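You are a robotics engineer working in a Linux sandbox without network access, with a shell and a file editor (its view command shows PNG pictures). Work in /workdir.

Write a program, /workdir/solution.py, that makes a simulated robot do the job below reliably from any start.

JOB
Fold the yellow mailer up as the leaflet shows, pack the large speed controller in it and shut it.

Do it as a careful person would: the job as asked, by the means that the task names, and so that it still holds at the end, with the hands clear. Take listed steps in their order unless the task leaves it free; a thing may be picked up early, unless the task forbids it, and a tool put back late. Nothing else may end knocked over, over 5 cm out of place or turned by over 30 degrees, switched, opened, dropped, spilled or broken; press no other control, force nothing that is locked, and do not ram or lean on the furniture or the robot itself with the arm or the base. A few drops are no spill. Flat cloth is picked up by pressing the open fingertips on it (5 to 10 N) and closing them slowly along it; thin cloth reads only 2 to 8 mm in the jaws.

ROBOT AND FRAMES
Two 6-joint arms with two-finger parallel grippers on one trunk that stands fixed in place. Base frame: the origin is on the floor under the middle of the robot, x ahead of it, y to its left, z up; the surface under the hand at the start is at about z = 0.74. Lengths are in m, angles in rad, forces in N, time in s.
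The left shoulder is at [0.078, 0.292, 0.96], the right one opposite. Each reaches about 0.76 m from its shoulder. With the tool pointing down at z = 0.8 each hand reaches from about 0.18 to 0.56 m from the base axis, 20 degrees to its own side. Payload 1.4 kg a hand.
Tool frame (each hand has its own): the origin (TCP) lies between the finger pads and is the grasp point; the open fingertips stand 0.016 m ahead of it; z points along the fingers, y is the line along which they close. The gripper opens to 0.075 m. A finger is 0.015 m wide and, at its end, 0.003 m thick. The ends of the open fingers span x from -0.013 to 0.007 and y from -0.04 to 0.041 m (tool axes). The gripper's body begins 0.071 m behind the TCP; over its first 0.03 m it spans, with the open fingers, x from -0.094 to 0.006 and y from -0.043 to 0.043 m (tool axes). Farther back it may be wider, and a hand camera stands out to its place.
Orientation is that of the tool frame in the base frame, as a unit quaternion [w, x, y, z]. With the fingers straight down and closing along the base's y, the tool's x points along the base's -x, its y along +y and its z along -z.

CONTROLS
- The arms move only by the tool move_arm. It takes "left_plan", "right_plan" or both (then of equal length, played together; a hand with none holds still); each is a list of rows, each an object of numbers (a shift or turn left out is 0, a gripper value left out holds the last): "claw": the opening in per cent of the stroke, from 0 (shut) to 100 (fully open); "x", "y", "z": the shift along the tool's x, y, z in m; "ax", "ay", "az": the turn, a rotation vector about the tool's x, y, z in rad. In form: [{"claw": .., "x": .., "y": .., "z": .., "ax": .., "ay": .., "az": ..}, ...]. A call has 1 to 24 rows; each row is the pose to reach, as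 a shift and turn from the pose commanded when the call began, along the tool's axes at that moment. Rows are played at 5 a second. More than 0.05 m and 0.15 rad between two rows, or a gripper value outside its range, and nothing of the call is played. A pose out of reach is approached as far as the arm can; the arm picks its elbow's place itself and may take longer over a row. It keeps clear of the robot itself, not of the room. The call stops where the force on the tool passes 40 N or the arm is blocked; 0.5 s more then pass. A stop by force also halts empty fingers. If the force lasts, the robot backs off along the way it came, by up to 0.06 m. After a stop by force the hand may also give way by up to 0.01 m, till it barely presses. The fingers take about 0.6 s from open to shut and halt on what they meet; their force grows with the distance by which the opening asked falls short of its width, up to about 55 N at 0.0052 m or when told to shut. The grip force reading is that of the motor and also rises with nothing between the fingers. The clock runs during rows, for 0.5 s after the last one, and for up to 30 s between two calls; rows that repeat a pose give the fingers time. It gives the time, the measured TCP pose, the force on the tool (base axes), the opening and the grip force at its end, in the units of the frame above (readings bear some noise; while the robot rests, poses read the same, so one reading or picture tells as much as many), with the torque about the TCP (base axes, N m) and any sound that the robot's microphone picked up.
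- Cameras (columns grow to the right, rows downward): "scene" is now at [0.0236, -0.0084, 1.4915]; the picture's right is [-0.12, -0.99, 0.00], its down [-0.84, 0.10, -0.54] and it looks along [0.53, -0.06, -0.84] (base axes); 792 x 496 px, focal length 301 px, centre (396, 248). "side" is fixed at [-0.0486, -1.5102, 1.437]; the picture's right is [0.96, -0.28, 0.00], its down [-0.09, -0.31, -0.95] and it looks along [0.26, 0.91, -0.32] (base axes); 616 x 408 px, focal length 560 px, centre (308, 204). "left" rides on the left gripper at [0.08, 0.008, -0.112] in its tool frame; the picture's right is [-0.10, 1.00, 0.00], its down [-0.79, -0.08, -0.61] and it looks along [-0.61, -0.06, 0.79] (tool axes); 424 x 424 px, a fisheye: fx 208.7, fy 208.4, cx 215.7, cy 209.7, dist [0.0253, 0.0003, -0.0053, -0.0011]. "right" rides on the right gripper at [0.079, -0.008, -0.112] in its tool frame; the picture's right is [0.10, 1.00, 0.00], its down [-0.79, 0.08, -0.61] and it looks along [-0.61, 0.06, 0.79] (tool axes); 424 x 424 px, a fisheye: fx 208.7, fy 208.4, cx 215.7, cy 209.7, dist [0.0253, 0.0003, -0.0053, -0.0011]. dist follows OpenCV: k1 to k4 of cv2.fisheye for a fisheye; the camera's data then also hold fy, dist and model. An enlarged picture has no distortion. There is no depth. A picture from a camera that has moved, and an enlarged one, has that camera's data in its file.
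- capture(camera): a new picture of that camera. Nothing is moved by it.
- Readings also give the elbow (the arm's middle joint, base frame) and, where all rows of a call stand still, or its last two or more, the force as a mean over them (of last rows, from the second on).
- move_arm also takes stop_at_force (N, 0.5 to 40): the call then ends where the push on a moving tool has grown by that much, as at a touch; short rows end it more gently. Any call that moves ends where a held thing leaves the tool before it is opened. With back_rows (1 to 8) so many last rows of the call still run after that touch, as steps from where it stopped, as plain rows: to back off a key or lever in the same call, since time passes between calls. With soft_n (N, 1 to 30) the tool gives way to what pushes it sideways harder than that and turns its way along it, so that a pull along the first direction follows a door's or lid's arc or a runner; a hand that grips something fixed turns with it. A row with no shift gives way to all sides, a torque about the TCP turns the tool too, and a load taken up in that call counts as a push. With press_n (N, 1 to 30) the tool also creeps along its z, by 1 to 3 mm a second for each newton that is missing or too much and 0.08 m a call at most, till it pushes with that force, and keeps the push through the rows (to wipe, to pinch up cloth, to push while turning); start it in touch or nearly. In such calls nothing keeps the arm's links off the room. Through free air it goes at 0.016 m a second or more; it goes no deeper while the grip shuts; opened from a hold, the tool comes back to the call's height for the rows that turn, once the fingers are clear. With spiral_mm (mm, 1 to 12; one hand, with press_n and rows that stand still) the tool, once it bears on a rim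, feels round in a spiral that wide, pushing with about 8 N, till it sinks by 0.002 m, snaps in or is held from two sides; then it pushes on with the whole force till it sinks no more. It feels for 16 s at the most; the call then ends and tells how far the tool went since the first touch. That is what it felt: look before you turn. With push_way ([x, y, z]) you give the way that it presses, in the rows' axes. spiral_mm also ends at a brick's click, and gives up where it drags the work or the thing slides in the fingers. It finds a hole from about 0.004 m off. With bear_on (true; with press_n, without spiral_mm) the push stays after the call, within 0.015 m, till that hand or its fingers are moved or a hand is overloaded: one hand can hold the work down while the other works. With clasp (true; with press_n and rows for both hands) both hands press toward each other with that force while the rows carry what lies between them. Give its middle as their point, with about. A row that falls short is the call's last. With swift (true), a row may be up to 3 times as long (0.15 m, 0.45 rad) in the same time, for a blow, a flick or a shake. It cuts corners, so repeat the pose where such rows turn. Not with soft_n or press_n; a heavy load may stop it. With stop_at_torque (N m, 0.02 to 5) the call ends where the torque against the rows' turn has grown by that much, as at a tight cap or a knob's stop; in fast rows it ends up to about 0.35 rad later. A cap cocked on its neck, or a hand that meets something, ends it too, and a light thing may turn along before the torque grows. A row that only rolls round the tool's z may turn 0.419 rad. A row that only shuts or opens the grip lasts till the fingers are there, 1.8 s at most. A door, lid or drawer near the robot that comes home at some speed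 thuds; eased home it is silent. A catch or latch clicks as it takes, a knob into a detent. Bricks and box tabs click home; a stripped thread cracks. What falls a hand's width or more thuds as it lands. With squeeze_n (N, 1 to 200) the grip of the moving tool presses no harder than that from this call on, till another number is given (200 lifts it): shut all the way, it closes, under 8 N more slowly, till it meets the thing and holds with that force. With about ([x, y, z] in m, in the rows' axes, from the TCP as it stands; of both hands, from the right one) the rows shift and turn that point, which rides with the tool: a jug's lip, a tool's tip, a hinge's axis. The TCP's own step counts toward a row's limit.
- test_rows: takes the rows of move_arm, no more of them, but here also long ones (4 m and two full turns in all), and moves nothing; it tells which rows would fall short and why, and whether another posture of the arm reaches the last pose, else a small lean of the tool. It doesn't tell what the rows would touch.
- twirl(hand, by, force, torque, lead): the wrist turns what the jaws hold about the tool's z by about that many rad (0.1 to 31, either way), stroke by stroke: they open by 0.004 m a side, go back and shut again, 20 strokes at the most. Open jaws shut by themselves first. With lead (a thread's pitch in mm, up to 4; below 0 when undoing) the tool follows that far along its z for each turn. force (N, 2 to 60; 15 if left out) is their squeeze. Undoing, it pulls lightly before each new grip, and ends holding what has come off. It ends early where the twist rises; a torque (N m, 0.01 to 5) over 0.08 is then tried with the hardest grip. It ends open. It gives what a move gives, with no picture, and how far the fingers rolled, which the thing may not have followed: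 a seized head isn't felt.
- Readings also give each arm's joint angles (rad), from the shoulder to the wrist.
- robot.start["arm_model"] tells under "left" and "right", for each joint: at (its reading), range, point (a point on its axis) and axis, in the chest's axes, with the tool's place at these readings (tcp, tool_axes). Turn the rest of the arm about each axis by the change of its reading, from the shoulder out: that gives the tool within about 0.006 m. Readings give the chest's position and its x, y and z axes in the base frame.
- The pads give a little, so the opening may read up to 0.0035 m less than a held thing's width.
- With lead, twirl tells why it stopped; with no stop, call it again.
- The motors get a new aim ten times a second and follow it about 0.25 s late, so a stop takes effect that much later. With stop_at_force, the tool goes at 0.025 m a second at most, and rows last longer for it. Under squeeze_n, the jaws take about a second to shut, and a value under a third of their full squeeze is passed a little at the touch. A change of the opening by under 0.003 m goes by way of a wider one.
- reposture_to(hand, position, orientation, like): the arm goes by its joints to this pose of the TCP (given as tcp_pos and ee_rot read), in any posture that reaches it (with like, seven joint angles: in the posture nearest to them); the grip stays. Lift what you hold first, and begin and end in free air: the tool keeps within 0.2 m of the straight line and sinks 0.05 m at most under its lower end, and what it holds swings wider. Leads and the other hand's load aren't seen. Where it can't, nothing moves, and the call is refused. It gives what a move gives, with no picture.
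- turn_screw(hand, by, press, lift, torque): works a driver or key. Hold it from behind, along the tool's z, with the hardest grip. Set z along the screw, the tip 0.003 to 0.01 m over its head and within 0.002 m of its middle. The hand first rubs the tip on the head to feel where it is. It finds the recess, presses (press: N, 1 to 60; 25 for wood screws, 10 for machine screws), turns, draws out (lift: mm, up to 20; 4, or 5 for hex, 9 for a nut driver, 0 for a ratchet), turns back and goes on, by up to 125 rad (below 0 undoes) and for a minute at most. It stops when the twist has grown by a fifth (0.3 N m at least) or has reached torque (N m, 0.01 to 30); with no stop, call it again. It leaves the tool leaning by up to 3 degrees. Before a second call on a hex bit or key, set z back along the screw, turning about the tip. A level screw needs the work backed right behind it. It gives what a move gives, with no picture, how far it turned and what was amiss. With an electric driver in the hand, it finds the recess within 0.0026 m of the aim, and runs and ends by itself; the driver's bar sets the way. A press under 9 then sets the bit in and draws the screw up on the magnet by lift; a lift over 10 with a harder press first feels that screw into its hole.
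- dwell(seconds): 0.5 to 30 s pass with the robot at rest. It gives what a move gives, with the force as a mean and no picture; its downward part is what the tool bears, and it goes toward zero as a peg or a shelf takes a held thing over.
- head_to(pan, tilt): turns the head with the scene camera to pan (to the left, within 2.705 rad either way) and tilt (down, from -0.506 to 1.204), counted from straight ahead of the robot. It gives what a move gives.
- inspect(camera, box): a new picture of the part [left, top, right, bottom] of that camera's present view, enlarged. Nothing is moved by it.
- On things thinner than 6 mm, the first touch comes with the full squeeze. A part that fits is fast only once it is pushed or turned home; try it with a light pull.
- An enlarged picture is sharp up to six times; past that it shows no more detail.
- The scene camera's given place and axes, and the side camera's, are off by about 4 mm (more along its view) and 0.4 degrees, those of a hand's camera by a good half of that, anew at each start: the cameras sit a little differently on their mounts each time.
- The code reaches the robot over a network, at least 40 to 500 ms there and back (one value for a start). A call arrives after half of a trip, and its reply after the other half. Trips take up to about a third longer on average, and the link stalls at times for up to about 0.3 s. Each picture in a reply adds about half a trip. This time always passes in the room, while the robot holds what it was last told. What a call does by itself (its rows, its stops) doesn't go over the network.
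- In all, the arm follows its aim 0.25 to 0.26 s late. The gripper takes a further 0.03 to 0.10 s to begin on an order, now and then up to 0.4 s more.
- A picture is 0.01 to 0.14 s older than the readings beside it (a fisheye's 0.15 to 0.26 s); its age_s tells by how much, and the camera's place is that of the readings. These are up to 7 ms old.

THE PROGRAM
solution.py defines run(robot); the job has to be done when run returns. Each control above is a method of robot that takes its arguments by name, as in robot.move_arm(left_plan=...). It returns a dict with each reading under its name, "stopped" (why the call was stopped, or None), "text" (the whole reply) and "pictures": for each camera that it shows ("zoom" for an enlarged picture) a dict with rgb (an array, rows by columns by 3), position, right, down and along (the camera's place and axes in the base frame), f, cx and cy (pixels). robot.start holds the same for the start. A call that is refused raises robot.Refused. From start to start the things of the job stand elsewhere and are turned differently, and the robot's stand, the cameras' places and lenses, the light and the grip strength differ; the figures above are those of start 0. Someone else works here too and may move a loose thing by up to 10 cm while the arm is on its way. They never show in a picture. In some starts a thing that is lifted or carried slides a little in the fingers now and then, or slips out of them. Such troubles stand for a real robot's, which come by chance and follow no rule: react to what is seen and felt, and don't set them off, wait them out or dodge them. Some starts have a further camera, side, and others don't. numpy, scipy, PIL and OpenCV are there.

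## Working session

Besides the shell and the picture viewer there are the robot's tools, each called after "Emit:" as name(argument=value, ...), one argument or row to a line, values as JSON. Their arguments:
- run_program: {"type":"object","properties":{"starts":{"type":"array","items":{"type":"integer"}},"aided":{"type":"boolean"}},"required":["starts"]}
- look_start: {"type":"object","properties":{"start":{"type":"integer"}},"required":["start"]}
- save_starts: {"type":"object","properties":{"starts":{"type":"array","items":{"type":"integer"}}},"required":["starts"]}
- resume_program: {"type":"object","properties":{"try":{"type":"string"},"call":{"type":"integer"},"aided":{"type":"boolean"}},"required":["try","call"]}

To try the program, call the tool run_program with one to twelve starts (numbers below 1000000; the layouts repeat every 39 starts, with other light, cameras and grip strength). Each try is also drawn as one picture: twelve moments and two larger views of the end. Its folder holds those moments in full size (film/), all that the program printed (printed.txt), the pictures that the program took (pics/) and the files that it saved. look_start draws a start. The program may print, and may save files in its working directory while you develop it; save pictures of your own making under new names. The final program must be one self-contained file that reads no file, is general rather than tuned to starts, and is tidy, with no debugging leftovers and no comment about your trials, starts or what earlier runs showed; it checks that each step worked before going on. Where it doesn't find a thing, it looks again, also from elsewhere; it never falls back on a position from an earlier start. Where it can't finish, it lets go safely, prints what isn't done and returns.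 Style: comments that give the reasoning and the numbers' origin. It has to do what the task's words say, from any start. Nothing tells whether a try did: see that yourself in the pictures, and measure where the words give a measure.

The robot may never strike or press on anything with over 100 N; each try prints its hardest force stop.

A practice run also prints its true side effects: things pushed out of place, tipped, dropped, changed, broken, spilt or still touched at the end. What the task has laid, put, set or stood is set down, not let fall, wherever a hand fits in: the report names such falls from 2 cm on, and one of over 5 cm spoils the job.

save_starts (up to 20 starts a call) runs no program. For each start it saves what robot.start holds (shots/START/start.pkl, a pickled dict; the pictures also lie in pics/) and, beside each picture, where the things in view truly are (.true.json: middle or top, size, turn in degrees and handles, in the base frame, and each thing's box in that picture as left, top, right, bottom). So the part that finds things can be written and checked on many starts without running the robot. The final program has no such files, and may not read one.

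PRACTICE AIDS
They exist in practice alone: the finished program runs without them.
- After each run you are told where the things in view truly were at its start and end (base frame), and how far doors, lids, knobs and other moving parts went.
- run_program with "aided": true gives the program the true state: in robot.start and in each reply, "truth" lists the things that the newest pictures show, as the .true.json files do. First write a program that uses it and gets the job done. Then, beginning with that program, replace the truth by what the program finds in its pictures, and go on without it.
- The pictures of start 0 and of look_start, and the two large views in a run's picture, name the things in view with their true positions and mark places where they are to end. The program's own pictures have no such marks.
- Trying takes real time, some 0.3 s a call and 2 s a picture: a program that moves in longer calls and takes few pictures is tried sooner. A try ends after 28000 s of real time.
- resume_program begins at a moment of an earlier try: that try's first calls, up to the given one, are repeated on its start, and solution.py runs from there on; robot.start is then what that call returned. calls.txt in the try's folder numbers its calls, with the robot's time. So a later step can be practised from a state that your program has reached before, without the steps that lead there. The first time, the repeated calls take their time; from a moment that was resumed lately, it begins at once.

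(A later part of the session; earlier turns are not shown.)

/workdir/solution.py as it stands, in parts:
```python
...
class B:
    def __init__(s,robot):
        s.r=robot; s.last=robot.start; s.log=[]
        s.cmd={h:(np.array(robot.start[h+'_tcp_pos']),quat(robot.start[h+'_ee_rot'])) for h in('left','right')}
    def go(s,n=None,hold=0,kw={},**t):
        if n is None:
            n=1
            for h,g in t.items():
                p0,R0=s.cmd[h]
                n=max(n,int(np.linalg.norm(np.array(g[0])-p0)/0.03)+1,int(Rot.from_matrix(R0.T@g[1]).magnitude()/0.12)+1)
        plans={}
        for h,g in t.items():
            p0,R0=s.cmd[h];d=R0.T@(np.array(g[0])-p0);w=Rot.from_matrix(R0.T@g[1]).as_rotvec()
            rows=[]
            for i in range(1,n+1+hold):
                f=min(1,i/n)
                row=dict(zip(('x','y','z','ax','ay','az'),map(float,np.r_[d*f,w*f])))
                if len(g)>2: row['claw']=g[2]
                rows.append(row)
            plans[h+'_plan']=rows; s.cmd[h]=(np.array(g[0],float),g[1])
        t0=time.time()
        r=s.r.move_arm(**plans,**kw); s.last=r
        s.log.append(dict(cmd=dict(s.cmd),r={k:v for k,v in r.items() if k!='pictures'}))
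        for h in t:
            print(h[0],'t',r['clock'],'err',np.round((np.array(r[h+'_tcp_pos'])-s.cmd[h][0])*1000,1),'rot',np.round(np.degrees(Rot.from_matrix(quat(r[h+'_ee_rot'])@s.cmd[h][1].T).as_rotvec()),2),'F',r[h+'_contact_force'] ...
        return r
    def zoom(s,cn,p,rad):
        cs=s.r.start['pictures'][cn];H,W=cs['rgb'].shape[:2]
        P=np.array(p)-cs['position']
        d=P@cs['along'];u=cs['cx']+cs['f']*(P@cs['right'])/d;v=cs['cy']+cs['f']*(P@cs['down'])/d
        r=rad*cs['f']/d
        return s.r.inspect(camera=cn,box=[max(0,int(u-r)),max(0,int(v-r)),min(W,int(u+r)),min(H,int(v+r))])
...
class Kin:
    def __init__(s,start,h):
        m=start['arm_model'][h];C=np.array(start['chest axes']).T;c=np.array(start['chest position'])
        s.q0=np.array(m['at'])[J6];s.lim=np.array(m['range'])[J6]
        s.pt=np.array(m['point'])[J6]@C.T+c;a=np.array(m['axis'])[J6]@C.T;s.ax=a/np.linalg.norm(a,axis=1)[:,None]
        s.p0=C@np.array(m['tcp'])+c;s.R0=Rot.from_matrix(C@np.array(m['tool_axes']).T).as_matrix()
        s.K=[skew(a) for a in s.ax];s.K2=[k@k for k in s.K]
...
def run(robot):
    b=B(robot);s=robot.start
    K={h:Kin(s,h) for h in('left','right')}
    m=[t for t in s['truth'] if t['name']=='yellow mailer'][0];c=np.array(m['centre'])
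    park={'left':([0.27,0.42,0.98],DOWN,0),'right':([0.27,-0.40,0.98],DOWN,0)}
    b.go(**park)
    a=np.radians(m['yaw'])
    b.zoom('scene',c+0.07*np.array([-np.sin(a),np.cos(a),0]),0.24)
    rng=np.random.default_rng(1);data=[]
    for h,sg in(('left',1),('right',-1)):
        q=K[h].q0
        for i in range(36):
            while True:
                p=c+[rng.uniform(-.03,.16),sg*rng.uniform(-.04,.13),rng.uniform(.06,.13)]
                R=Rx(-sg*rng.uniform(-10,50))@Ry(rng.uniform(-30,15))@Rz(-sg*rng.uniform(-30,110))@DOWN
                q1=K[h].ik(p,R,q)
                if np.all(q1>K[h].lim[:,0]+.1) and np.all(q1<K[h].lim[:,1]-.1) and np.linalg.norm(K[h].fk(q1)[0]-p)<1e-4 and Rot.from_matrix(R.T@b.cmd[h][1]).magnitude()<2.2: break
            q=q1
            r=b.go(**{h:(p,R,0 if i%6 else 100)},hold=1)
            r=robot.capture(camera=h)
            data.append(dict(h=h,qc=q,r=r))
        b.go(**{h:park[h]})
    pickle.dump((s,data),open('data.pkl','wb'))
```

```bash
cd /workdir; mkdir -p src dev; cat > src/10_core.py <<'E'
"""Fold the yellow roll-end mailer, pack the speed controller in it and shut it."""
import cv2
import numpy as np
from scipy.ndimage import gaussian_filter1d
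from scipy.optimize import least_squares
from scipy.spatial.transform import Rotation

MM = 1e-3
TABLE = 0.74            # height of the table top, from the robot's description
HANDS = ("left", "right")
X, Y, Z = np.eye(3)


class Failed(Exception):
    """A step that could not be done; the text says which."""


# ---------------------------------------------------------------- geometry

def unit(v):
    v = np.asarray(v, float)
    return v / (np.linalg.norm(v, axis=-1, keepdims=True) + 1e-12)


def skew(a):
    return np.array([[0, -a[2], a[1]], [a[2], 0, -a[0]], [-a[1], a[0], 0]])


def rot(vector):
    """Rotation matrix of a rotation vector."""
    return cv2.Rodrigues(np.asarray(vector, float))[0]


def rotvec(matrix):
    return Rotation.from_matrix(matrix).as_rotvec()


def turn(axis, degrees):
    return rot(np.asarray(axis) * np.radians(degrees))


def from_quaternion(q):
    return Rotation.from_quat([q[1], q[2], q[3], q[0]]).as_matrix()


def wrap(degrees):
    return (degrees + 180) % 360 - 180


# ---------------------------------------------------------------- one arm

JOINTS = [0, 1, 3, 4, 5, 6]             # the third of the seven readings is a dummy
TIP = np.array([0, 0, 16 * MM])         # the fingertips' end in the tool frame
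# Joint servo stiffness (N m/rad): the wrist is much softer than the rest.
STIFFNESS = np.array([80., 80, 80, 10, 10, 10])
# How far (rad) a joint trails its command through friction, going up and going down.
# These are typical readings; each arm refines them from its own.
TRAIL = np.array([[5., 27, 15, 24, 20, 18], [-6, -27, -22, -25, -20, -19]]) * MM
# Typical difference between a joint and its motor's reading: sag per N m of weight,
# wind-up per rad of trail, and play (rad).  Calibration adds what differs from these.
SAG = np.array([0, 1, 1, 15, 15, 15]) * MM
WIND_UP = -np.array([0.1, 0.08, 0.05, 0.15, 0.15, 0.15])
PLAY = -np.array([2.3, 0, 0, 1, 1.5, 2.5]) * MM
PLAY_TRAIL = np.array([2.5, 2.5, 2.5, 5, 5, 5]) * MM
MIN_ELBOW = 0.55        # the elbow is straight at 0.24 rad, and the arm erratic near there


class Arm:
    """Kinematics of one arm and a learnt correction from its readings to its true pose.

    Poses are those of the fingertips' end.  "Joints" without more said are free of
    wind-up and play: what the motors would read if they pushed neither way.
    """

    def __init__(self, start, name):
        self.name = name
        model = start["arm_model"][name]
        axes, origin = np.array(start["chest axes"]).T, np.array(start["chest position"])
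        self.q0 = np.array(model["at"])[JOINTS]
        self.limits = np.array(model["range"])[JOINTS] + [0.07, -0.07]  # room for the lead
        self.limits[2, 0] = MIN_ELBOW
        self.points = np.array(model["point"])[JOINTS] @ axes.T + origin
        self.axes = unit(np.array(model["axis"])[JOINTS] @ axes.T)
        self.R0 = rot(rotvec(axes @ np.array(model["tool_axes"]).T))
        self.p0 = axes @ np.array(model["tcp"]) + origin + self.R0 @ TIP
        camera = Picture(start["pictures"][name])
        self.mount = self.R0.T @ (camera.p - self.p0), self.R0.T @ camera.R
        self.reading = self.q0.copy()
        self.command = self.q0.copy()
        self.trail = TRAIL.copy()
        self.claw = 100.0
        self.width = start[name + "_width"]
        self.force = np.zeros(3)
        self.sightings = []
        self.errors = np.zeros(self.error_terms(self.q0, np.zeros(6))[2].shape[1])
        self.goal = Goal(*self.pose())

    def chain(self, q):
        """Nominal tip pose, Jacobian and joint places at the joint angles q."""
        R, t = np.eye(3), np.zeros(3)
        axes, points = np.empty((6, 3)), np.empty((6, 3))
        for i in range(6):
            axes[i], points[i] = R @ self.axes[i], R @ self.points[i] + t
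            R = R @ rot(self.axes[i] * (q[i] - self.q0[i]))
            t = points[i] - R @ self.points[i]
        p = R @ self.p0 + t
        return p, R @ self.R0, np.vstack([np.cross(axes, p - points).T, axes.T]), points

    def error_terms(self, q, trail):
        """The expected pose at readings q, and how each unknown error would shift it.

        Columns are scaled to the size that each error may have: the camera's mount (six
        columns, which move the camera alone), the joints' zeros, the arm's foot, the two
        long links, and the joints' sag, wind-up and play.
        """
        p, R, J, at = self.chain(q)
        masses = ((1.5, (at[1] + at[2]) / 2), (1.0, (at[2] + at[3]) / 2), (0.45, at[4]),
                  (0.4, at[5]), (0.7, p + R @ [-0.044, 0, -0.105]))     # kg, rough guesses
        weight = np.zeros(6)
        for link, (mass, place) in enumerate(masses, start=2):
            moments = np.cross(place - at[:link], -9.81 * mass * Z)
            weight[:link] += np.sum(moments * J[3:, :link].T, axis=1)
        play = np.tanh(trail / PLAY_TRAIL)
        shift = J @ (SAG * weight + WIND_UP * trail + PLAY * play)
        nil = np.zeros((3, 3))
        terms = np.hstack([
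            np.block([[R * 2.2 * MM, skew(R @ self.mount[0]) @ R * 0.004], [nil, R * 0.004]]),
            J * [0.015, 0.015, 0.015, 0.04, 0.04, 0.04],
            np.block([[np.eye(3) * 0.01, -skew(p - at[0]) * 0.01], [nil, np.eye(3) * 0.01]]),
            np.vstack([np.diff(at[1:4], axis=0).T * 0.005, nil[:, :2]]),
            J * weight * SAG * 0.5, J * trail * 0.05, J * play * PLAY * 0.5])
        return p + shift[:3], rot(shift[3:]) @ R, terms, J

    def true_pose(self, q, trail=np.zeros(6)):
        p, R, terms, J = self.error_terms(q, trail)
        shift = terms[:, 6:] @ self.errors[6:]
        return p + shift[:3], rot(shift[3:]) @ R, J

    def pose(self):
        """Where the fingertips are now."""
        return self.true_pose(self.reading, self.command - self.reading)[:2]

    def camera_pose(self):
        p, R, terms, _ = self.error_terms(self.reading, self.command - self.reading)
        shift = terms @ self.errors
        R = rot(shift[3:]) @ R
        return p + shift[:3] + R @ self.mount[0], R @ self.mount[1]

    def slack(self, trail):
        """By how much the joints differ from their readings at this trail."""
        return ((WIND_UP + 0.05 * self.errors[-12:-6]) * trail
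                + PLAY * (1 + 0.5 * self.errors[-6:]) * np.tanh(trail / PLAY_TRAIL))

    def joints(self):
        return self.reading + self.slack(self.command - self.reading)

    def learn(self, camera_p, camera_R):
        """Refine the errors with one measured pose of the hand's camera (ridge regression)."""
        p, R, terms, _ = self.error_terms(self.reading, self.command - self.reading)
        seen_R = camera_R @ self.mount[1].T
        miss = np.r_[camera_p - seen_R @ self.mount[0] - p, rotvec(seen_R @ R.T)]
        scale = 1 / np.repeat([0.6 * MM, 0.003], 3)     # scatter that the model leaves
        self.sightings.append((terms * scale[:, None], miss * scale))
        A, b = (np.concatenate(part) for part in zip(*self.sightings))
        self.errors = np.linalg.solve(A.T @ A + np.eye(A.shape[1]), A.T @ b)

    def solve(self, p, R, seed):
        """Joints that truly put the tips at (p, R), or None where there are none."""
        q = np.array(seed)
        for _ in range(30):
            now_p, now_R, J = self.true_pose(q)
            miss = np.r_[p - now_p, rotvec(R @ now_R.T)]
            step = np.linalg.solve(J.T @ J + 1e-6 * np.eye(6), J.T @ miss)
            q += step * min(1, 0.4 / (np.abs(step).max() + 1e-12))
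            if np.abs(miss).max() < 5e-4:
                inside = np.all(q > self.limits[:, 0]) and np.all(q < self.limits[:, 1])
                return q if inside else None
            q[2] = max(q[2], 0.35)
        return None


class Goal:
    """A pose for the fingertips, with the claw's opening (%) and a force (N) to exert."""

    def __init__(self, p, R, claw=None, push=(0, 0, 0)):
        self.p, self.R, self.claw, self.push = np.array(p, float), R, claw, np.array(push, float)

    def but(self, shift=(0, 0, 0), **changes):
        fields = dict(p=self.p + shift, R=self.R, claw=self.claw, push=self.push)
        return Goal(**{**fields, **changes})

    def toward(self, other, part):
        return Goal(self.p + part * (other.p - self.p),
                    rot(part * rotvec(other.R @ self.R.T)) @ self.R, other.claw,
                    self.push + part * (other.push - self.push))


# ---------------------------------------------------------------- both arms in motion

class Motion:
    """Plays paths of the fingertips, leading each joint by its friction."""

    def __init__(self, robot):
        self.robot = robot
        self.arms = {name: Arm(robot.start, name) for name in HANDS}
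        self.heard = ""

    def move(self, speed=60, **paths):
        """Take each named hand along straight lines through its goals, at speed mm/s.

        The paths of two hands have equally many goals and keep step.
        """
        paths = {h: [path] if isinstance(path, Goal) else path for h, path in paths.items()}
        last = {h: self.arms[h].goal for h in paths}
        seed = {h: self.arms[h].joints() for h in paths}
        tracks = {h: [] for h in paths}
        for goals in zip(*paths.values()):
            goals = dict(zip(paths, goals))
            # A turn counts as the way of a point 100 mm from the tips; rows last 0.2 s.
            rows = max(max(np.linalg.norm(g.p - last[h].p) / (0.2 * speed * MM),
                           np.linalg.norm(rotvec(g.R @ last[h].R.T)) / min(0.002 * speed, 0.12))
                       for h, g in goals.items())
            rows = max(1, int(np.ceil(rows - 0.1)))
            for h, goal in goals.items():
                for row in range(1, rows + 1):
                    between = last[h].toward(goal, row / rows)
                    seed[h] = self.arms[h].solve(between.p, between.R, seed[h])
                    if seed[h] is None:
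                        raise Failed(f"the {h} hand cannot reach {between.p.round(3)}")
                    tracks[h].append((seed[h], between))
            last = goals
        self.follow(tracks)

    def swing(self, **goals):
        """Take hands through free air to their goals, joint by joint."""
        ends = {h: self.arms[h].solve(g.p, g.R, self.arms[h].joints()) for h, g in goals.items()}
        for h, end in ends.items():
            if end is None:
                raise Failed(f"the {h} hand cannot reach {goals[h].p.round(3)}")
        now = {h: self.arms[h].joints() for h in goals}
        rows = 3 + int(max(np.linalg.norm(ends[h] - now[h]) for h in goals) / 0.16)
        parts = (1 - np.cos(np.pi * np.arange(1, rows + 1) / rows)) / 2
        self.follow({h: [(now[h] + part * (ends[h] - now[h]), goals[h]) for part in parts]
                     for h in goals})

    def follow(self, tracks):
        """Turn joint tracks into commands that allow for friction and force, and play them."""
        plans, ways = {}, {}
        for h, track in tracks.items():
            arm = self.arms[h]
            # The first row only takes up the slack toward where the track goes.
            track = [(arm.joints(), arm.goal.but(claw=track[0][1].claw))] + track
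            joints = np.array([q for q, _ in track])
            ways[h] = np.clip(np.gradient(joints, axis=0) / 0.0007, -1, 1)
            plans[h] = []
            for (q, goal), way in zip(track, ways[h]):
                lead = np.where(way > 0, arm.trail[0], -arm.trail[1]) * way
                lead += arm.chain(q)[2][:3].T @ goal.push / STIFFNESS
                plans[h].append((q + lead - arm.slack(lead), goal.claw))
            arm.goal = track[-1][1]
        count = len(next(iter(plans.values())))
        for part in np.array_split(np.arange(count), -(-count // 24)):
            self.play({h: [plan[i] for i in part] for h, plan in plans.items()})

    def play(self, plans, **options):
        """One call of move_arm with rows given as (commanded joints, claw)."""
        calls = {}
        for h, plan in plans.items():
            arm = self.arms[h]
            p0, R0 = arm.chain(arm.command)[:2]
            calls[h + "_plan"] = rows = []
            for q, claw in plan:
                p, R = arm.chain(q)[:2]
                step = np.r_[R0.T @ (p - R @ TIP - p0) + TIP, rotvec(R0.T @ R)]
                rows.append(dict(zip(("x", "y", "z", "ax", "ay", "az"), map(float, step))))
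                if claw is not None and claw != arm.claw:
                    rows[-1]["claw"] = arm.claw = float(claw)
                # Swift rows may turn by over 0.15 rad, which a change of lead can need.
                if np.linalg.norm(rotvec(arm.chain(arm.command)[1].T @ R)) > 0.145 or \
                        np.linalg.norm(arm.chain(arm.command)[0] - p) > 0.045:
                    options["swift"] = True
                arm.command = q
        reply = self.robot.move_arm(**calls, **options)
        self.read(reply)
        if reply["stopped"]:
            for h in plans:
                arm = self.arms[h]
                arm.command = arm.reading.copy()
                arm.goal = Goal(*arm.pose())
            raise Failed(reply["stopped"])

    def read(self, reply):
        for h, arm in self.arms.items():
            # The TCP's place is given ten times finer than the joint angles: use both.
            q = np.array(reply[h + "_joint angles"])[JOINTS]
            p, R, J, _ = arm.chain(q)
            miss = np.array(reply[h + "_tcp_pos"]) + R @ TIP - p
            arm.reading = q + J[:3].T @ np.linalg.solve(J[:3] @ J[:3].T + 0.01 * np.eye(3), miss)
            arm.width = reply[h + "_width"]
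            arm.force = np.array(reply[h + "_contact_force"])
E
cat > src/20_vision.py <<'E'


# ---------------------------------------------------------------- pictures

class Picture:
    """A picture with its camera: place p, axes R (columns right, down, along) and lens."""

    def __init__(self, data):
        self.rgb = np.asarray(data["rgb"], np.float32)
        self.p = np.array(data["position"], float)
        self.R = rot(rotvec(np.column_stack([data["right"], data["down"], data["along"]])))
        self.focal = np.array([data["f"], data.get("fy", data["f"])])
        self.centre = np.array([data["cx"], data["cy"]]) - 0.5     # pixel centres are whole
        self.dist = data["dist"] if data.get("model") == "fisheye" else None
        self.size = np.array(self.rgb.shape[1::-1])

    def project(self, points, nudge=None):
        """Pixels of base-frame points; nudge shifts and turns the camera first."""
        p, R = (self.p, self.R) if nudge is None else (self.p + nudge[:3], rot(nudge[3:]) @ self.R)
        local = (np.asarray(points) - p) @ R
        across, depth = local[..., :2], local[..., 2:]
        if self.dist is None:
            return self.centre + self.focal * across / np.maximum(depth, 1e-3)
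        radius = np.linalg.norm(across, axis=-1, keepdims=True) + 1e-12
        angle = np.arctan2(radius, depth)
        bent = angle * np.polyval([*self.dist[::-1], 1], np.minimum(angle, 1.4) ** 2)
        return self.centre + self.focal * across * bent / radius

    def on_plane(self, pixels, height):
        """Where the rays of a pinhole picture's pixels meet a level plane."""
        flat = (np.asarray(pixels, float) - self.centre) / self.focal
        rays = np.concatenate([flat, np.ones_like(flat[..., :1])], axis=-1) @ self.R.T
        return self.p + rays * (height - self.p[2]) / rays[..., 2:]

    def sample(self, pixels, image=None):
        """Colours at a grid of pixels; black outside the picture."""
        return cv2.remap(self.rgb if image is None else image, pixels.astype(np.float32), None,
                         cv2.INTER_LINEAR)

    def nudge(self, nudge):
        self.p, self.R = self.p + nudge[:3], rot(nudge[3:]) @ self.R


def is_yellow(rgb):
    """Card is far poorer in blue than the beige table, under any of the room's lights."""
    r, g, b = np.moveaxis(rgb, -1, 0)
    return (g - b > 0.33 * r) & (g > 0.55 * r) & (g < 1.02 * r) & (r > 35)


# ---------------------------------------------------------------- the flat blank

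# The mailer's frame: origin on the table under the middle of its floor, x toward its right
# wall, y toward the lid, z up; in mm.  Half of the outline, measured on an enlarged picture.
CARD = 3.0
HALF_OUTLINE = [
    (0, -93.7), (5.3, -95), (9.3, -99), (10.7, -104.4), (80, -104.4), (80, -102.8),
    (102.5, -100.8), (126.9, -86.9), (126.9, -58.7), (123.2, -55), (80, -55), (80, -51.5),
    (83.3, -51.5), (89, -52.9), (136.3, -52.9), (136.3, -48.6), (143.1, -48.6), (193.7, -45.7),
    (193.7, -10.5), (196.2, -8.5), (196.2, 8.5), (193.7, 10.5), (193.7, 45.7), (143.1, 48.6),
    (136.3, 48.6), (136.3, 52.9), (89, 52.9), (83.3, 51.5), (80, 51.5), (80, 55), (123.2, 55),
    (126.9, 58.7), (126.9, 86.9), (102.5, 100.8), (80, 102.8), (80, 104.4), (72.4, 104.4),
    (72.4, 108), (80, 109), (87, 112.3), (94, 117.6), (101.5, 125.8), (109.3, 136.9),
    (115.8, 149.3), (115.8, 182.5), (72.4, 198), (72.4, 204.3), (67.3, 204.3), (67.3, 229.5),
    (65.5, 238), (60.7, 245.3), (53.8, 249.9), (45.2, 251.5)]
OUTLINE = np.array(HALF_OUTLINE + [(-x, y) for x, y in HALF_OUTLINE[:0:-1]], np.float32)


class Place:
    """Where the mailer's floor lies on the table: base-frame x, y (m) and turn (degrees)."""

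    def __init__(self, x, y, yaw):
        self.x, self.y, self.yaw = x, y, yaw
        self.origin, self.R = np.array([x, y, TABLE]), turn(Z, yaw)

    def to_base(self, points):
        return np.asarray(points) * MM @ self.R.T + self.origin

    def to_mailer(self, points):
        return (np.asarray(points) - self.origin) @ self.R / MM


def outline_samples():
    """Points on the flat blank's upper edge that border on open table, and their normals."""
    points, normals = [], []
    for a, b in zip(OUTLINE, np.roll(OUTLINE, -1, axis=0)):
        length, along = np.linalg.norm(b - a), unit(b - a)
        out = np.array([along[1], -along[0]])
        for s in np.linspace(2.5, length - 2.5, int(length / 3)) if length > 6 else ():
            p = a + s * along
            on_tab = abs(p[0]) > 190 and abs(p[1]) < 13
            if not on_tab and all(cv2.pointPolygonTest(OUTLINE, tuple(p + out * d), False) < 0
                                  for d in (1, 3, 6, 9)):
                points.append([*p, CARD])
                normals.append([*out, 0])
    return np.array(points), np.array(normals)


RIM_POINTS, RIM_NORMALS = outline_samples()


def top_view(picture, cell, height=TABLE):
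    """The table seen from above: rows run along the base's x, columns along its y."""
    xs, ys = np.arange(-0.1, 1.0, cell), np.arange(-0.7, 0.8, cell)
    grid = np.stack([*np.meshgrid(xs, ys, indexing="ij"), np.full((len(xs), len(ys)), height)], -1)
    return picture.sample(picture.project(grid)), grid


def search_blank(picture):
    """Best match of the blank's outline with the yellow on the table, and its share."""
    cell, half = 5, 60
    view, grid = top_view(picture, cell * MM)
    yellow = is_yellow(view).astype(np.float32)
    best = (-1, None)
    for yaw in range(-180, 180, 3):
        shape = np.zeros((2 * half + 1,) * 2, np.uint8)
        corners = OUTLINE @ turn(Z, yaw)[:2, :2].T / cell + half
        cv2.fillPoly(shape, [np.round(corners[:, ::-1] * 16).astype(np.int32)], 1, shift=4)
        # Yellow counts for a match inside the outline, and against it just outside.
        pattern = 2 * shape.astype(np.float32) - cv2.dilate(shape, np.ones((9, 9), np.uint8))
        _, score, _, (col, row) = cv2.minMaxLoc(cv2.matchTemplate(yellow, pattern, cv2.TM_CCORR))
        if score / shape.sum() > best[0]:
            best = score / shape.sum(), Place(*grid[row + half, col + half, :2], yaw)
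    return best


def find_rim(picture, place, reach):
    """Look across the expected outline, reach pixels each way, for yellow giving way to table.

    Gives which samples were found, their pixels and the directions looked along.
    """
    pixels = picture.project(place.to_base(RIM_POINTS))
    along = picture.project(place.to_base(RIM_POINTS + 0.1 * np.cross(Z, RIM_NORMALS))) - pixels
    out = unit(np.column_stack([-along[:, 1], along[:, 0]]))
    steps = np.arange(-reach - 4, reach + 4.1, 0.5)
    r, g, b = np.moveaxis(picture.sample(pixels[:, None] + steps[:, None] * out[:, None]), -1, 0)
    beige = (r[:, -1] > 60) & (g[:, -1] - b[:, -1] < 0.3 * r[:, -1])
    if beige.sum() < 10:
        return np.zeros(len(pixels), bool), pixels, out
    # This mix of green and blue is nil on the table and on anything dark.
    yellow = g - np.median(g[beige, -1] / (b[beige, -1] + 1)) * b
    share = yellow / (r + 8)
    drop = -gaussian_filter1d(yellow, 2, axis=1, order=1)
    fits = ((np.roll(share, 7, 1) > 0.22) & (np.roll(share, -7, 1) < 0.15)
            & (np.roll(r, -7, 1) > 0.5 * np.roll(r, 7, 1)))
    at = 8 + (drop * fits)[:, 8:-8].argmax(axis=1)
    rows = np.arange(len(at))
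    before, peak, after = (drop[rows, at + i] for i in (-1, 0, 1))
    found = fits[rows, at] & (peak > 1.5) & (peak >= before) & (peak >= after)
    fine = np.clip(0.5 * (before - after) / (before - 2 * peak + after - 1e-9), -1, 1)
    return found, pixels + (steps[at] + 0.5 * fine)[:, None] * out, out


def fit_camera(picture, place, reaches):
    """Correct a hand camera's pose from the flat blank; gives how many samples agree."""
    points = place.to_base(RIM_POINTS)
    for reach in reaches:
        found, pixels, out = find_rim(picture, place, reach)

        def misses(nudge):
            off = np.sum((picture.project(points, nudge) - pixels) * out, axis=1)[found]
            return np.r_[off, nudge * reach * [5, 5, 5, 1, 1, 1]]
        fit = least_squares(misses, np.zeros(6), loss="cauchy", f_scale=reach / 8)
        picture.nudge(fit.x)
    return int(np.sum(np.abs(fit.fun[:-6]) < 0.7))


def fit_blank(picture, place, reaches, free_camera=False):
    """Refine the flat blank's place in a scene picture; gives it and the share that agrees.

    With free_camera, the blank's known size and shape also correct the camera's pose, within
    its stated error of 4 mm and 0.4 degrees.
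    """
    doubt = np.repeat([5 * MM, 0.007], 3) * free_camera
    given = picture.p, picture.R
    x = np.r_[place.x, place.y, place.yaw, np.zeros(6)]
    for reach in reaches:
        found, pixels, out = find_rim(picture, place, reach)
        picture.p, picture.R = given

        def misses(x):
            seen = picture.project(Place(*x[:3]).to_base(RIM_POINTS), x[3:] * doubt)
            return np.r_[np.sum((seen - pixels) * out, axis=1)[found], np.tile(x[3:] * 0.1, 25)]
        fit = least_squares(misses, x, loss="cauchy", f_scale=max(reach / 8, 0.5), x_scale="jac")
        x, place = fit.x, Place(*fit.x[:3])
        picture.nudge(x[3:] * doubt)
    return place, np.sum(np.abs(fit.fun[:-150]) < 1) / len(found)
E
cat > src/40_job.py <<'E'


# ---------------------------------------------------------------- the job

DOWN = np.diag([-1.0, 1, -1])       # fingers straight down, closing along the base's y
SIDE = {"left": -1, "right": 1}     # the sign of the mailer's x on each hand's side


class Job(Motion):
    def __init__(self, robot):
        super().__init__(robot)
        self.scene = Picture(robot.start["pictures"]["scene"])
        self.scene_error = np.zeros(6)
        self.place = None

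    def look(self, points, margin=6):
        """An enlarged scene picture that holds these base-frame points."""
        pixels = self.scene.project(points)
        low = np.clip(pixels.min(axis=0) - margin, 0, self.scene.size - 20)
        high = np.clip(pixels.max(axis=0) + margin, low + 20, self.scene.size)
        reply = self.robot.inspect(camera="scene", box=[int(v) for v in (*low, *high)])
        picture = Picture(reply["pictures"]["zoom"])
        picture.nudge(self.scene_error)
        return picture

    def hand_picture(self, hand):
        picture = Picture(self.robot.capture(camera=hand)["pictures"][hand])
        picture.p, picture.R = self.arms[hand].camera_pose()
        return picture

    def park(self, *hands):
        self.swing(**{h: Goal([0.25, -0.38 * SIDE[h], 0.98], DOWN, 0) for h in hands or HANDS})

    def find_blank(self):
        self.scene = Picture(self.robot.capture(camera="scene")["pictures"]["scene"])
        share, place = search_blank(self.scene)
        picture = self.look(place.to_base(RIM_POINTS), 12)
        p, R = picture.p, picture.R
        self.place, share2 = fit_blank(picture, place, (30, 15, 6, 3), free_camera=True)
        self.scene_error = np.r_[picture.p - p, rotvec(picture.R @ R.T)]
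        log("blank", share, share2, vars(self.place)["origin"], self.place.yaw, self.scene_error*1000)

    def calibrate(self):
        views = [(0, 60, 130, 0, 0, 20), (30, 20, 110, 35, 0, 70), (-20, 80, 90, 10, -20, 0),
                 (60, 0, 90, 40, 10, 30), (0, 30, 80, 0, 10, 90), (80, 60, 90, 20, -25, 50),
                 (20, 60, 80, 30, 0, -20), (0, 20, 70, 10, 0, 40)]
        for h in HANDS:
            s, arm = SIDE[h], self.arms[h]
            for i, (out, ahead, up, roll, pitch, yaw) in enumerate(views):
                goal = Goal(self.place.origin + np.array([ahead, -s * out, up]) * MM,
                            turn(X, s * roll) @ turn(Y, pitch) @ turn(Z, s * yaw) @ DOWN)
                if arm.solve(goal.p, goal.R, arm.joints()) is None:
                    continue
                self.swing(**{h: goal})
                self.sight(h, first=i < 2)
            self.park(h)

    def sight(self, h, first=False):
        arm = self.arms[h]
        picture = self.hand_picture(h)
        p, R = picture.p, picture.R
        tip = R.T @ (arm.pose()[0] - p)
        count = fit_camera(picture, self.place, (25, 14, 7, 3, 3) if first else (10, 5, 3, 3))
        log("sight", h, count, "tip miss", (picture.p + picture.R @ tip - arm.pose()[0]) * 1000)
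        if count > 100:
            arm.learn(picture.p, picture.R)
E
cat > dev/dev.py <<'E'

# ================= development only
import pickle, json, os, time, traceback
np.set_printoptions(precision=1, suppress=True, linewidth=200)
_LOG=None
def log(*a):
    global _LOG
    if _LOG is None: _LOG=open('log.txt','a')
    print(*[round(float(x),3) if isinstance(x,(float,np.floating)) else x for x in a],file=_LOG,flush=True)
SHORT={'front wall':'F','back wall':'B','lid':'lid','tuck flap':'flap'}
for s_ in('left','right'):
    for a_,b_ in {'outer wall':'O','wall top':'T','inner wall':'I','front ear':'fe','back ear':'be','lid wing':'w'}.items(): SHORT[s_+' '+a_]=s_[0]+b_
class Spy:
    def __init__(s,robot,n=0):
        s.r=robot;s.start=robot.start;s.Refused=robot.Refused;s.n=n;s.truth=robot.start.get('truth');s.clock=0;s.last=None
    def __getattr__(s,name):
        f=getattr(s.r,name)
        def g(**k):
            r=f(**k);s.n+=1
            if r.get('truth'): s.truth=r['truth']
            s.clock=r.get('clock',s.clock)
            if name in('move_arm','dwell'):
                s.last=r
                ex=[l for l in r['text'].split('\n') if not l.startswith(('clock','left_','right_','chest','head','left joints','right joints'))]
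                if ex: log('  !!',s.n,ex)
            return r
        return g
class Dev(Job):
    rec=None
    def __init__(s,robot):
        super().__init__(Spy(robot));s.rec=[]
    def save(s,name):
        d={k:v for k,v in vars(s).items() if k not in('robot','rec')}
        def plain(o):
            if type(o).__module__==Job.__module__: return ('__obj__',type(o).__name__,plain(vars(o)))
            if isinstance(o,dict): return {k:plain(v) for k,v in o.items()}
            if isinstance(o,list): return [plain(v) for v in o]
            return o
        pickle.dump((s.robot.n,plain(d)),open(f'ck_{name}.pkl','wb'));log('CHECKPOINT',name,'call',s.robot.n,'t',s.robot.clock)
    @classmethod
    def load(cls,robot,path):
        n,d=pickle.load(open('/workdir/runs/'+path,'rb'))
        def back(o):
            if isinstance(o,tuple) and len(o)==3 and isinstance(o[0],str) and o[0]=='__obj__':
                x=object.__new__(globals()[o[1]]);vars(x).update(back(o[2]));return x
            if isinstance(o,dict): return {k:back(v) for k,v in o.items()}
            if isinstance(o,list): return [back(v) for v in o]
            return o
        s=object.__new__(cls);vars(s).update(back(d));s.robot=Spy(robot,n);s.rec=[];return s
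    def true(s):
        T={t['name']:t for t in s.robot.truth or []}
        A={SHORT[n[14:]]:t['now'] for n,t in T.items() if 'now' in t and n[14:] in SHORT}
        return T,A
    def tell(s,label='',only=None):
        T,A=s.true();m=T.get('yellow mailer');o=''
        if m and s.place: o='m%s %.0f t%s'%(np.round(s.place.to_mailer(m['centre'])).astype(int).tolist(),m['yaw']-s.place.yaw,m['tilt'])
        tips=' '.join('%s%s'%(h[0].upper(),np.round(s.place.to_mailer(a.pose()[0]),1).tolist())+'f%s'%np.round(a.force@s.place.R).astype(int).tolist() for h,a in s.arms.items() if a.pose()[0][2]<0.96)
        log(s.robot.n,label,tips.replace(', ',','),o.replace(', ',','),' '.join(f'{k}={v:.0f}' for k,v in sorted(A.items()) if (abs(v)>1 if only is None else k in only)))
    def snap(s,label='',cams=('side','scene'),at=(0,20,40),rad=0.15):
        p=s.place.to_base(at);ims=[]
        for c in cams:
            if c in HANDS: im=s.robot.capture(camera=c)['pictures'][c]['rgb']
            else:
                if c=='side' and not hasattr(s,'sidecam'): s.sidecam=Picture(s.robot.capture(camera='side')['pictures']['side'])
                cam=s.scene if c=='scene' else s.sidecam
                u,v=cam.project(p);r=rad*cam.focal[0]/((p-cam.p)@cam.R[:,2]);W,H=cam.size
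                im=s.robot.inspect(camera=c,box=[int(max(0,u-r)),int(max(0,v-r*.66)),int(min(W,u+r)),int(min(H,v+r*.66))])['pictures']['zoom']['rgb']
            ims.append(cv2.resize(np.asarray(im),None,fx=400/im.shape[0],fy=400/im.shape[0],interpolation=cv2.INTER_AREA))
        im=np.ascontiguousarray((255*(np.hstack(ims)[...,::-1]/255.)**.75).astype('u1'));cv2.putText(im,f'{s.robot.n} {label}',(5,25),0,.9,(255,255,0),2)
        cv2.imwrite(f'snap_{s.robot.n:04d}.jpg',im);s.tell('snap '+label)
    def follow(s,tracks,*a,**k):
        before={h:s.arms[h].joints() for h in tracks}
        super().follow(tracks,*a,**k)
        for h,t in tracks.items():
            a=s.arms[h];s.rec.append(dict(h=h,n=s.robot.n,before=before[h],track=np.array([q for q,_ in t]),joints=a.joints(),reading=a.reading,command=a.command,force=a.force,push=a.goal.push,err=a.pose()[0]-a.goal.p))
def run(robot):
    j=Dev.load(robot,RESUME) if RESUME else Dev(robot)
    try: experiment(j)
    except Exception: log(traceback.format_exc());print(traceback.format_exc()[-300:])
    pickle.dump(j.rec,open('rec.pkl','wb'))
RESUME=None
E
cat > b.sh <<'E'
#!/bin/bash
# build a development solution.py; the experiment comes on stdin
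cd /workdir; cat src/*.py dev/dev.py - > solution.py; python3 -m py_compile solution.py
E
chmod +x b.sh; ./b.sh <<'E'
def experiment(j):
    j.park();j.find_blank();j.calibrate();j.save('cal')
    rng=np.random.default_rng(0)
    def G(h,p,R): return Goal(j.place.origin+np.array([p[0],-SIDE[h]*p[1],p[2]])*MM,turn(X,SIDE[h]*R[0])@turn(Y,R[1])@turn(Z,SIDE[h]*R[2])@DOWN)
    j.swing(**{h:G(h,(0,110,80),(20,0,40)) for h in HANDS})
    R=(20,0,40)
    for i in range(45):
        if i%3==0: R=(rng.uniform(10,35),rng.uniform(-12,12),rng.uniform(25,55))
        sp=[30,60,120][(i//3)%3]
        j.move(sp,**{h:G(h,(rng.uniform(-25,25),110+rng.uniform(-25,25),80+rng.uniform(-25,25)),R) for h in HANDS})
        log(i,sp,*[(a.pose()[0]-a.goal.p)*1000 for a in j.arms.values()])
        if i%9==8: j.sight('left');j.sight('right')
    for h in HANDS:
        g=G(h,(0,100,12),(20,0,40));j.move(**{h:g})
        for z in (8,5,3,1,-1,-3):
            j.move(15,**{h:G(h,(0,100,z),(20,0,40))});j.tell(f'z{z}')
        for f in (3,6,10,15,20):
            j.move(15,**{h:G(h,(0,100,3),(20,0,40)).but(push=(0,0,-f))});j.tell(f'f{f}')
        j.sight(h)
        j.move(**{h:G(h,(0,110,60),(20,0,40))})
E
```

```text
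(no output)
```

Emit:
run_program(
  starts=[15],
  aided=true,
)

```text
start 15: the program ran to its end; ended at 180 s after 117 calls; force stops 0; side effects: none; picture: runs/007_start15/film.png
truly, at the start (base frame, m): yellow mailer middle [0.321, 0.086, 0.741], turned -85.0 degrees; large speed controller middle [0.522, -0.055, 0.758], turned 83.0 degrees; yellow mailer inside top [0.325, 0.086, 0.743], turned -85.0 degrees; blue plug middle [0.372, -0.531, 0.746], turned -180.0 degrees; orange plug middle [0.317, -0.531, 0.746], turned -180.0 degrees; blue lead middle [0.375, -0.415, 0.743]; orange lead middle [0.32, -0.415, 0.743]; red plug middle [0.262, -0.529, 0.746], turned -180.0 degrees; red lead middle [0.265, -0.415, 0.743]; yellow mailer left inner wall middle [0.306, 0.254, 0.741], turned to -0.0 degrees (shut 90.0, open 0.0); yellow mailer left wall top middle [0.308, 0.225, 0.741], turned to -0.0 degrees (shut 90.0, open 0.0); yellow mailer left outer wall middle [0.311, 0.195, 0.741], turned to -0.0 degrees (shut 90.0, open 0.0); yellow mailer left back ear middle [0.388, 0.195, 0.741], turned to 0.0 degrees (shut 90.0, open 0.0); blue plug middle [0.372, -0.298, 0.746], turned 0.0 degrees; orange plug middle [0.317, -0.298, 0.746], turned 0.0 degrees; yellow mailer left front ear middle [0.235, 0.181, 0.741], turned to -0.0 degrees (shut 90.0, open 0.0)
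truly, at the end (base frame, m): yellow mailer middle [0.32, 0.085, 0.742], turned -84.0 degrees; large speed controller middle [0.522, -0.055, 0.758], turned 83.0 degrees; yellow mailer inside top [0.324, 0.085, 0.743], turned -84.0 degrees; yellow mailer right outer wall middle [0.331, -0.024, 0.742], turned to 0.0 degrees (shut 90.0, open 0.0); yellow mailer left outer wall middle [0.31, 0.195, 0.741], turned to -0.0 degrees (shut 90.0, open 0.0); yellow mailer left wall top middle [0.307, 0.224, 0.742], turned to 0.6 degrees (shut 90.0, open 0.0); yellow mailer right wall top middle [0.334, -0.054, 0.742], turned to 0.5 degrees (shut 90.0, open 0.0); yellow mailer left inner wall middle [0.304, 0.253, 0.742], turned to -0.0 degrees (shut 90.0, open 0.0); yellow mailer right inner wall middle [0.337, -0.083, 0.742], turned to 0.0 degrees (shut 90.0, open 0.0); yellow mailer left back ear middle [0.387, 0.194, 0.742], turned to 0.1 degrees (shut 90.0, open 0.0); yellow mailer right front ear middle [0.254, -0.024, 0.742], turned to 0.1 degrees (shut 90.0, open 0.0); yellow mailer right back ear middle [0.406, -0.009, 0.742], turned to 0.0 degrees (shut 90.0, open 0.0); yellow mailer left front ear middle [0.234, 0.179, 0.742], turned to 0.1 degrees (shut 90.0, open 0.0); yellow mailer back wall middle [0.398, 0.093, 0.742], turned to 0.0 degrees (shut 90.0, open 0.0); yellow mailer front wall middle [0.243, 0.078, 0.742], turned to 0.0 degrees (shut 90.0, open 0.0); yellow mailer left lid wing middle [0.466, 0.191, 0.742], turned to 0.0 degrees (shut 90.0, open 0.0)
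truly, parts that move: yellow mailer left inner wall turns from 90 (shut) to 0 (open) degrees: -0 at the start, -0 to -0 on the way, -0 at the end; yellow mailer left wall top turns from 90 (shut) to 0 (open) degrees: -0 at the start, -0 to 0.6 on the way, 0.6 at the end; yellow mailer left outer wall turns from 90 (shut) to 0 (open) degrees: -0 at the start, -0 to -0 on the way, -0 at the end; yellow mailer left back ear turns from 90 (shut) to 0 (open) degrees: 0 at the start, 0 to 0.1 on the way, 0.1 at the end; yellow mailer left front ear turns from 90 (shut) to 0 (open) degrees: -0 at the start, -0 to 0.1 on the way, 0.1 at the end; yellow mailer back wall turns from 90 (shut) to 0 (open) degrees: -0 at the start, -0 to -0 on the way, 0 at the end; yellow mailer lid turns from 90 (shut) to 0 (open) degrees: -0 at the start, -0 to -0 on the way, -0 at the end; yellow mailer right back ear turns from 90 (shut) to 0 (open) degrees: 0 at the start, 0 to 0 on the way, 0 at the end
```

```bash
cd /workdir; cat $(ls -d runs/*/ | tail -1)log.txt
```

```text
blank 0.965 1.0 [0.3 0.1 0.7] -84.522 [-0.  -0.  -1.9  4.2 -1.4 -0. ]
sight left 314 tip miss [7.5 3.3 4.4]
sight left 325 tip miss [-0.7 -4.2  0.9]
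sight left 254 tip miss [ 2.   0.5 -0.1]
sight left 325 tip miss [-0.8 -0.8  1.1]
sight left 272 tip miss [ 0.3 -0.1 -0.3]
sight left 310 tip miss [-1.5 -0.2 -0.1]
sight left 249 tip miss [-0.2  0.7  0.4]
sight left 287 tip miss [-0.1 -0.1 -0.1]
sight right 319 tip miss [-1.9 17.7 17.1]
sight right 239 tip miss [ 0.4 -4.  -2. ]
sight right 329 tip miss [-0.2  1.2  1.9]
sight right 333 tip miss [ 0.4  1.2 -0.3]
sight right 290 tip miss [-0.3 -1.1  0. ]
sight right 280 tip miss [-1.2 -0.9 -0.1]
CHECKPOINT cal call 33 t 57.3
0 30 [0.7 0.  0.8] [-1.3 -2.4 -1.7]
1 30 [-1.8 -1.  -2.6] [-0.  -0.6 -1.5]
2 30 [ 1.3 -0.2  0.9] [-0.5 -2.  -1.2]
3 60 [ 2.9 -5.7 -3.6] [ 5.6  7.3 -0.5]
4 60 [-3.1 -0.6 -2. ] [-2.4  0.3 -1.1]
5 60 [ 2.4 -0.6  2. ] [-0.4  0.2 -2. ]
6 120 [-3.9  3.8  1. ] [-2.3 -4.1  0.2]
7 120 [-3.7 -0.3 -0.5] [-0.9 -1.  -2. ]
8 120 [ 2.3  0.1 -0.6] [-1.8 -1.8 -2.1]
sight left 339 tip miss [-0.2 -0.1  0.1]
sight right 328 tip miss [ 1.2  1.3 -0.3]
9 30 [ 0.5 -1.1  1.3] [ 1.7 -0.8  0. ]
10 30 [ 1.  -1.9 -1.5] [-0.4 -0.4 -2.3]
11 30 [ 1.3  1.3 -1.8] [-1.1 -1.2 -1.9]
12 60 [ 1.7  0.2 -2.9] [ 1.5 -1.4 -2.4]
13 60 [-1.3 -0.2 -1.1] [ 1.5 -1.6  1.1]
14 60 [-2.7  1.4 -0.8] [-1.5 -2.2 -1.9]
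15 120 [-2.9  0.   3.3] [-10.2  -7.7  -1. ]
16 120 [ 3.8  0.2 -0.4] [1.5 0.5 0.1]
17 120 [1.  2.5 1. ] [ 2.9  3.3 -0.5]
sight left 340 tip miss [-0.3 -0.2  0.8]
sight right 330 tip miss [-3.5 -2.9 -1. ]
18 30 [-4.1  1.6 -3.8] [-1.2 -0.7 -0.9]
19 30 [-2.2 -0.8 -3.2] [ 1.9 -0.1 -0.4]
20 30 [ 0.2 -1.1 -2.4] [-1.3 -0.4 -0.2]
21 60 [ 2.4 -0.6  0.9] [2.6 1.4 0.4]
22 60 [ 2.9  1.2 -1.7] [-0.1 -0.4 -1. ]
23 60 [-0.2 -1.2 -0.1] [-0.1  1.1 -1.8]
24 120 [-1.4  1.4 -3.5] [ 0.6 -4.5 -4.1]
25 120 [ 5.5 -1.5  1.4] [-3.3 -2.8 -4.2]
26 120 [-6.3  1.2  0.4] [1.1 1.7 3.1]
sight left 333 tip miss [-0.8  0.1  0. ]
sight right 333 tip miss [-0.9 -0.3 -0.1]
27 30 [1.7 0.2 1. ] [-1.8 -1.  -2.1]
28 30 [-2.2 -1.2 -2.6] [-1.7 -1.2 -0.5]
29 30 [ 2.2 -0.9  0.9] [1.4 0.7 0.9]
30 60 [-1.   0.1 -2.9] [ 3.2  0.5 -1.4]
31 60 [-1.5  0.4 -1.5] [-0.9  0.5 -1.9]
32 60 [ 0.6  1.6 -1.2] [ 0.5 -1.2 -1.9]
33 120 [-0.8 -0.2 -0. ] [-1.5 -2.1 -4. ]
34 120 [ 7.9 -1.   0.7] [-3.1 -1.7 -2.6]
35 120 [-3.7 -0.4 -3.4] [-3.5 -4.  -2.9]
sight left 314 tip miss [-0.5 -0.2  0.2]
sight right 337 tip miss [2.8 2.4 1.3]
36 30 [ 0.4  1.  -2.2] [ 1.2 -2.5 -2.3]
37 30 [-0.  -0.  -0.1] [-2.4 -0.5 -1.8]
38 30 [-0.9  0.9  0.3] [-1.4 -1.8 -2. ]
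39 60 [ 4.9 -1.4 -0. ] [-0.3  3.   1.2]
40 60 [-0.7 -1.7 -1.2] [-2.1  0.1 -2. ]
41 60 [-2.9  1.7 -0.2] [-3.  -2.3 -1.1]
42 120 [ 1.1 -1.7 -1.2] [-1.8 -0.2 -1.6]
43 120 [ 0.3  0.5 -0. ] [ 3.2 -0.2  1.3]
44 120 [-5.9  3.1 -0.2] [ 0.2 -1.6 -2.3]
sight left 328 tip miss [-0.3  0.   0.1]
sight right 337 tip miss [-0.4 -0.5  0.4]
91 z8 L[-102.5,8.9,6.8]f[-1,0,3] R[108.4,3.5,83.0]f[3,-4,0] m[1,-2,1] -0 t0 
92 z5 L[-102.4,8.7,6.4]f[-3,-1,8] R[108.3,3.6,83.0]f[3,-3,0] m[1,-2,1] -0 t0 
93 z3 L[-102.2,8.7,6.5]f[-4,0,9] R[108.3,3.7,83.1]f[2,-4,0] m[1,-2,1] -0 t0 
94 z1 L[-102.2,8.6,6.5]f[-3,0,9] R[108.2,3.8,83.2]f[2,-3,0] m[1,-2,1] -0 t0 
95 z-1 L[-102.2,8.5,6.5]f[-4,0,11] R[108.1,3.8,82.9]f[2,-3,1] m[1,-2,1] -0 t0 
96 z-3 L[-102.2,8.5,6.4]f[-4,0,14] R[107.8,3.9,82.9]f[3,-3,1] m[1,-2,1] -0 t0 
97 f3 L[-102.7,9.5,6.6]f[0,-2,0] R[107.7,4.2,82.9]f[2,-2,0] m[1,-2,1] -0 t0 
98 f6 L[-101.8,8.5,6.4]f[-3,0,14] R[107.7,4.3,83.1]f[1,-3,0] m[1,-2,1] -0 t0 
99 f10 L[-101.6,8.5,6.4]f[-4,2,19] R[107.6,4.4,83.1]f[1,-2,1] m[1,-2,2] -0 t0 
100 f15 L[-102.0,8.7,6.4]f[-3,1,24] R[107.5,4.7,82.9]f[2,-3,0] m[1,-2,2] -0 t0 
101 f20 L[-102.5,6.3,5.7]f[-2,1,28] R[107.4,4.7,82.9]f[1,-3,1] m[1,-2,2] -0 t0 
sight left 289 tip miss [ 2.7  0.1 -0.3]
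105 z8 L[-109.3,13.4,60.9]f[1,0,-2] R[99.8,-10.0,5.9]f[0,0,2] m[1,-2,2] -0 t0 
106 z5 L[-109.3,13.7,61.1]f[1,-1,-2] R[100.0,-9.6,4.3]f[1,0,2] m[1,-2,1] -0 t0 
107 z3 L[-109.1,13.5,61.1]f[1,-1,-3] R[99.9,-9.5,4.3]f[1,1,4] m[1,-2,1] -0 t0 
108 z1 L[-109.1,13.8,61.3]f[0,0,-2] R[99.6,-9.6,4.3]f[1,0,5] m[1,-2,1] -0 t0 
109 z-1 L[-109.0,14.0,61.4]f[1,0,-3] R[99.9,-9.1,4.3]f[0,0,5] m[1,-2,1] -0 t0 
110 z-3 L[-109.1,14.3,61.7]f[1,0,-2] R[100.2,-8.7,4.3]f[0,2,8] m[1,-2,1] -0 t0 
111 f3 L[-109.0,14.6,61.9]f[0,0,-2] R[100.1,-11.2,3.3]f[1,0,1] m[1,-2,1] -0 t0 
112 f6 L[-109.0,14.7,61.9]f[1,-1,-3] R[100.5,-8.8,4.1]f[2,0,7] m[1,-2,1] -0 t0 
113 f10 L[-109.0,14.9,62.1]f[1,-1,-2] R[100.6,-8.5,4.3]f[3,-2,15] m[1,-2,1] -0 t0 
114 f15 L[-108.9,15.1,62.2]f[0,0,-2] R[101.0,-8.2,4.8]f[6,0,20] m[1,-2,2] -0 t0 
115 f20 L[-108.8,15.4,62.4]f[0,0,-3] R[100.9,-8.1,5.0]f[4,-1,27] m[1,-2,2] -0 t0 
sight right 268 tip miss [-1.6 -0.4 -1.8]
```

```bash
cd /workdir; python3 - <<'E'
import pickle,numpy as np
np.set_printoptions(precision=1,suppress=True,linewidth=220)
R=pickle.load(open('runs/007_start15/rec.pkl','rb'))
from PIL import Image,ImageDraw
im=Image.new('RGB',(6*250,2*250),'white');D=ImageDraw.Draw(im)
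for ri,h in enumerate(('left','right')):
    for r in R:
        if r['h']!=h or r['n']<35 or r['n']>88: continue
        t=np.vstack([r['before'],r['track']]);v=(t[-1]-t[-2])*5;e=(r['joints']-t[-1])*1000
        for j in range(6):
            X=j*250+125+np.sign(v[j])*np.sqrt(abs(v[j]))*110;Y=ri*250+125-e[j]*6;D.ellipse([X-2,Y-2,X+2,Y+2],fill='red')
    for j in range(6):
        D.rectangle([j*250,ri*250,j*250+250,ri*250+250],outline='black');D.line([j*250+125,ri*250,j*250+125,ri*250+250],fill='gray')
        for k in(-10,0,10): D.line([j*250,ri*250+125+6*k,j*250+250,ri*250+125+6*k],fill='gray')
im.save('view/a.png')
E
```

```text
(no output)
```

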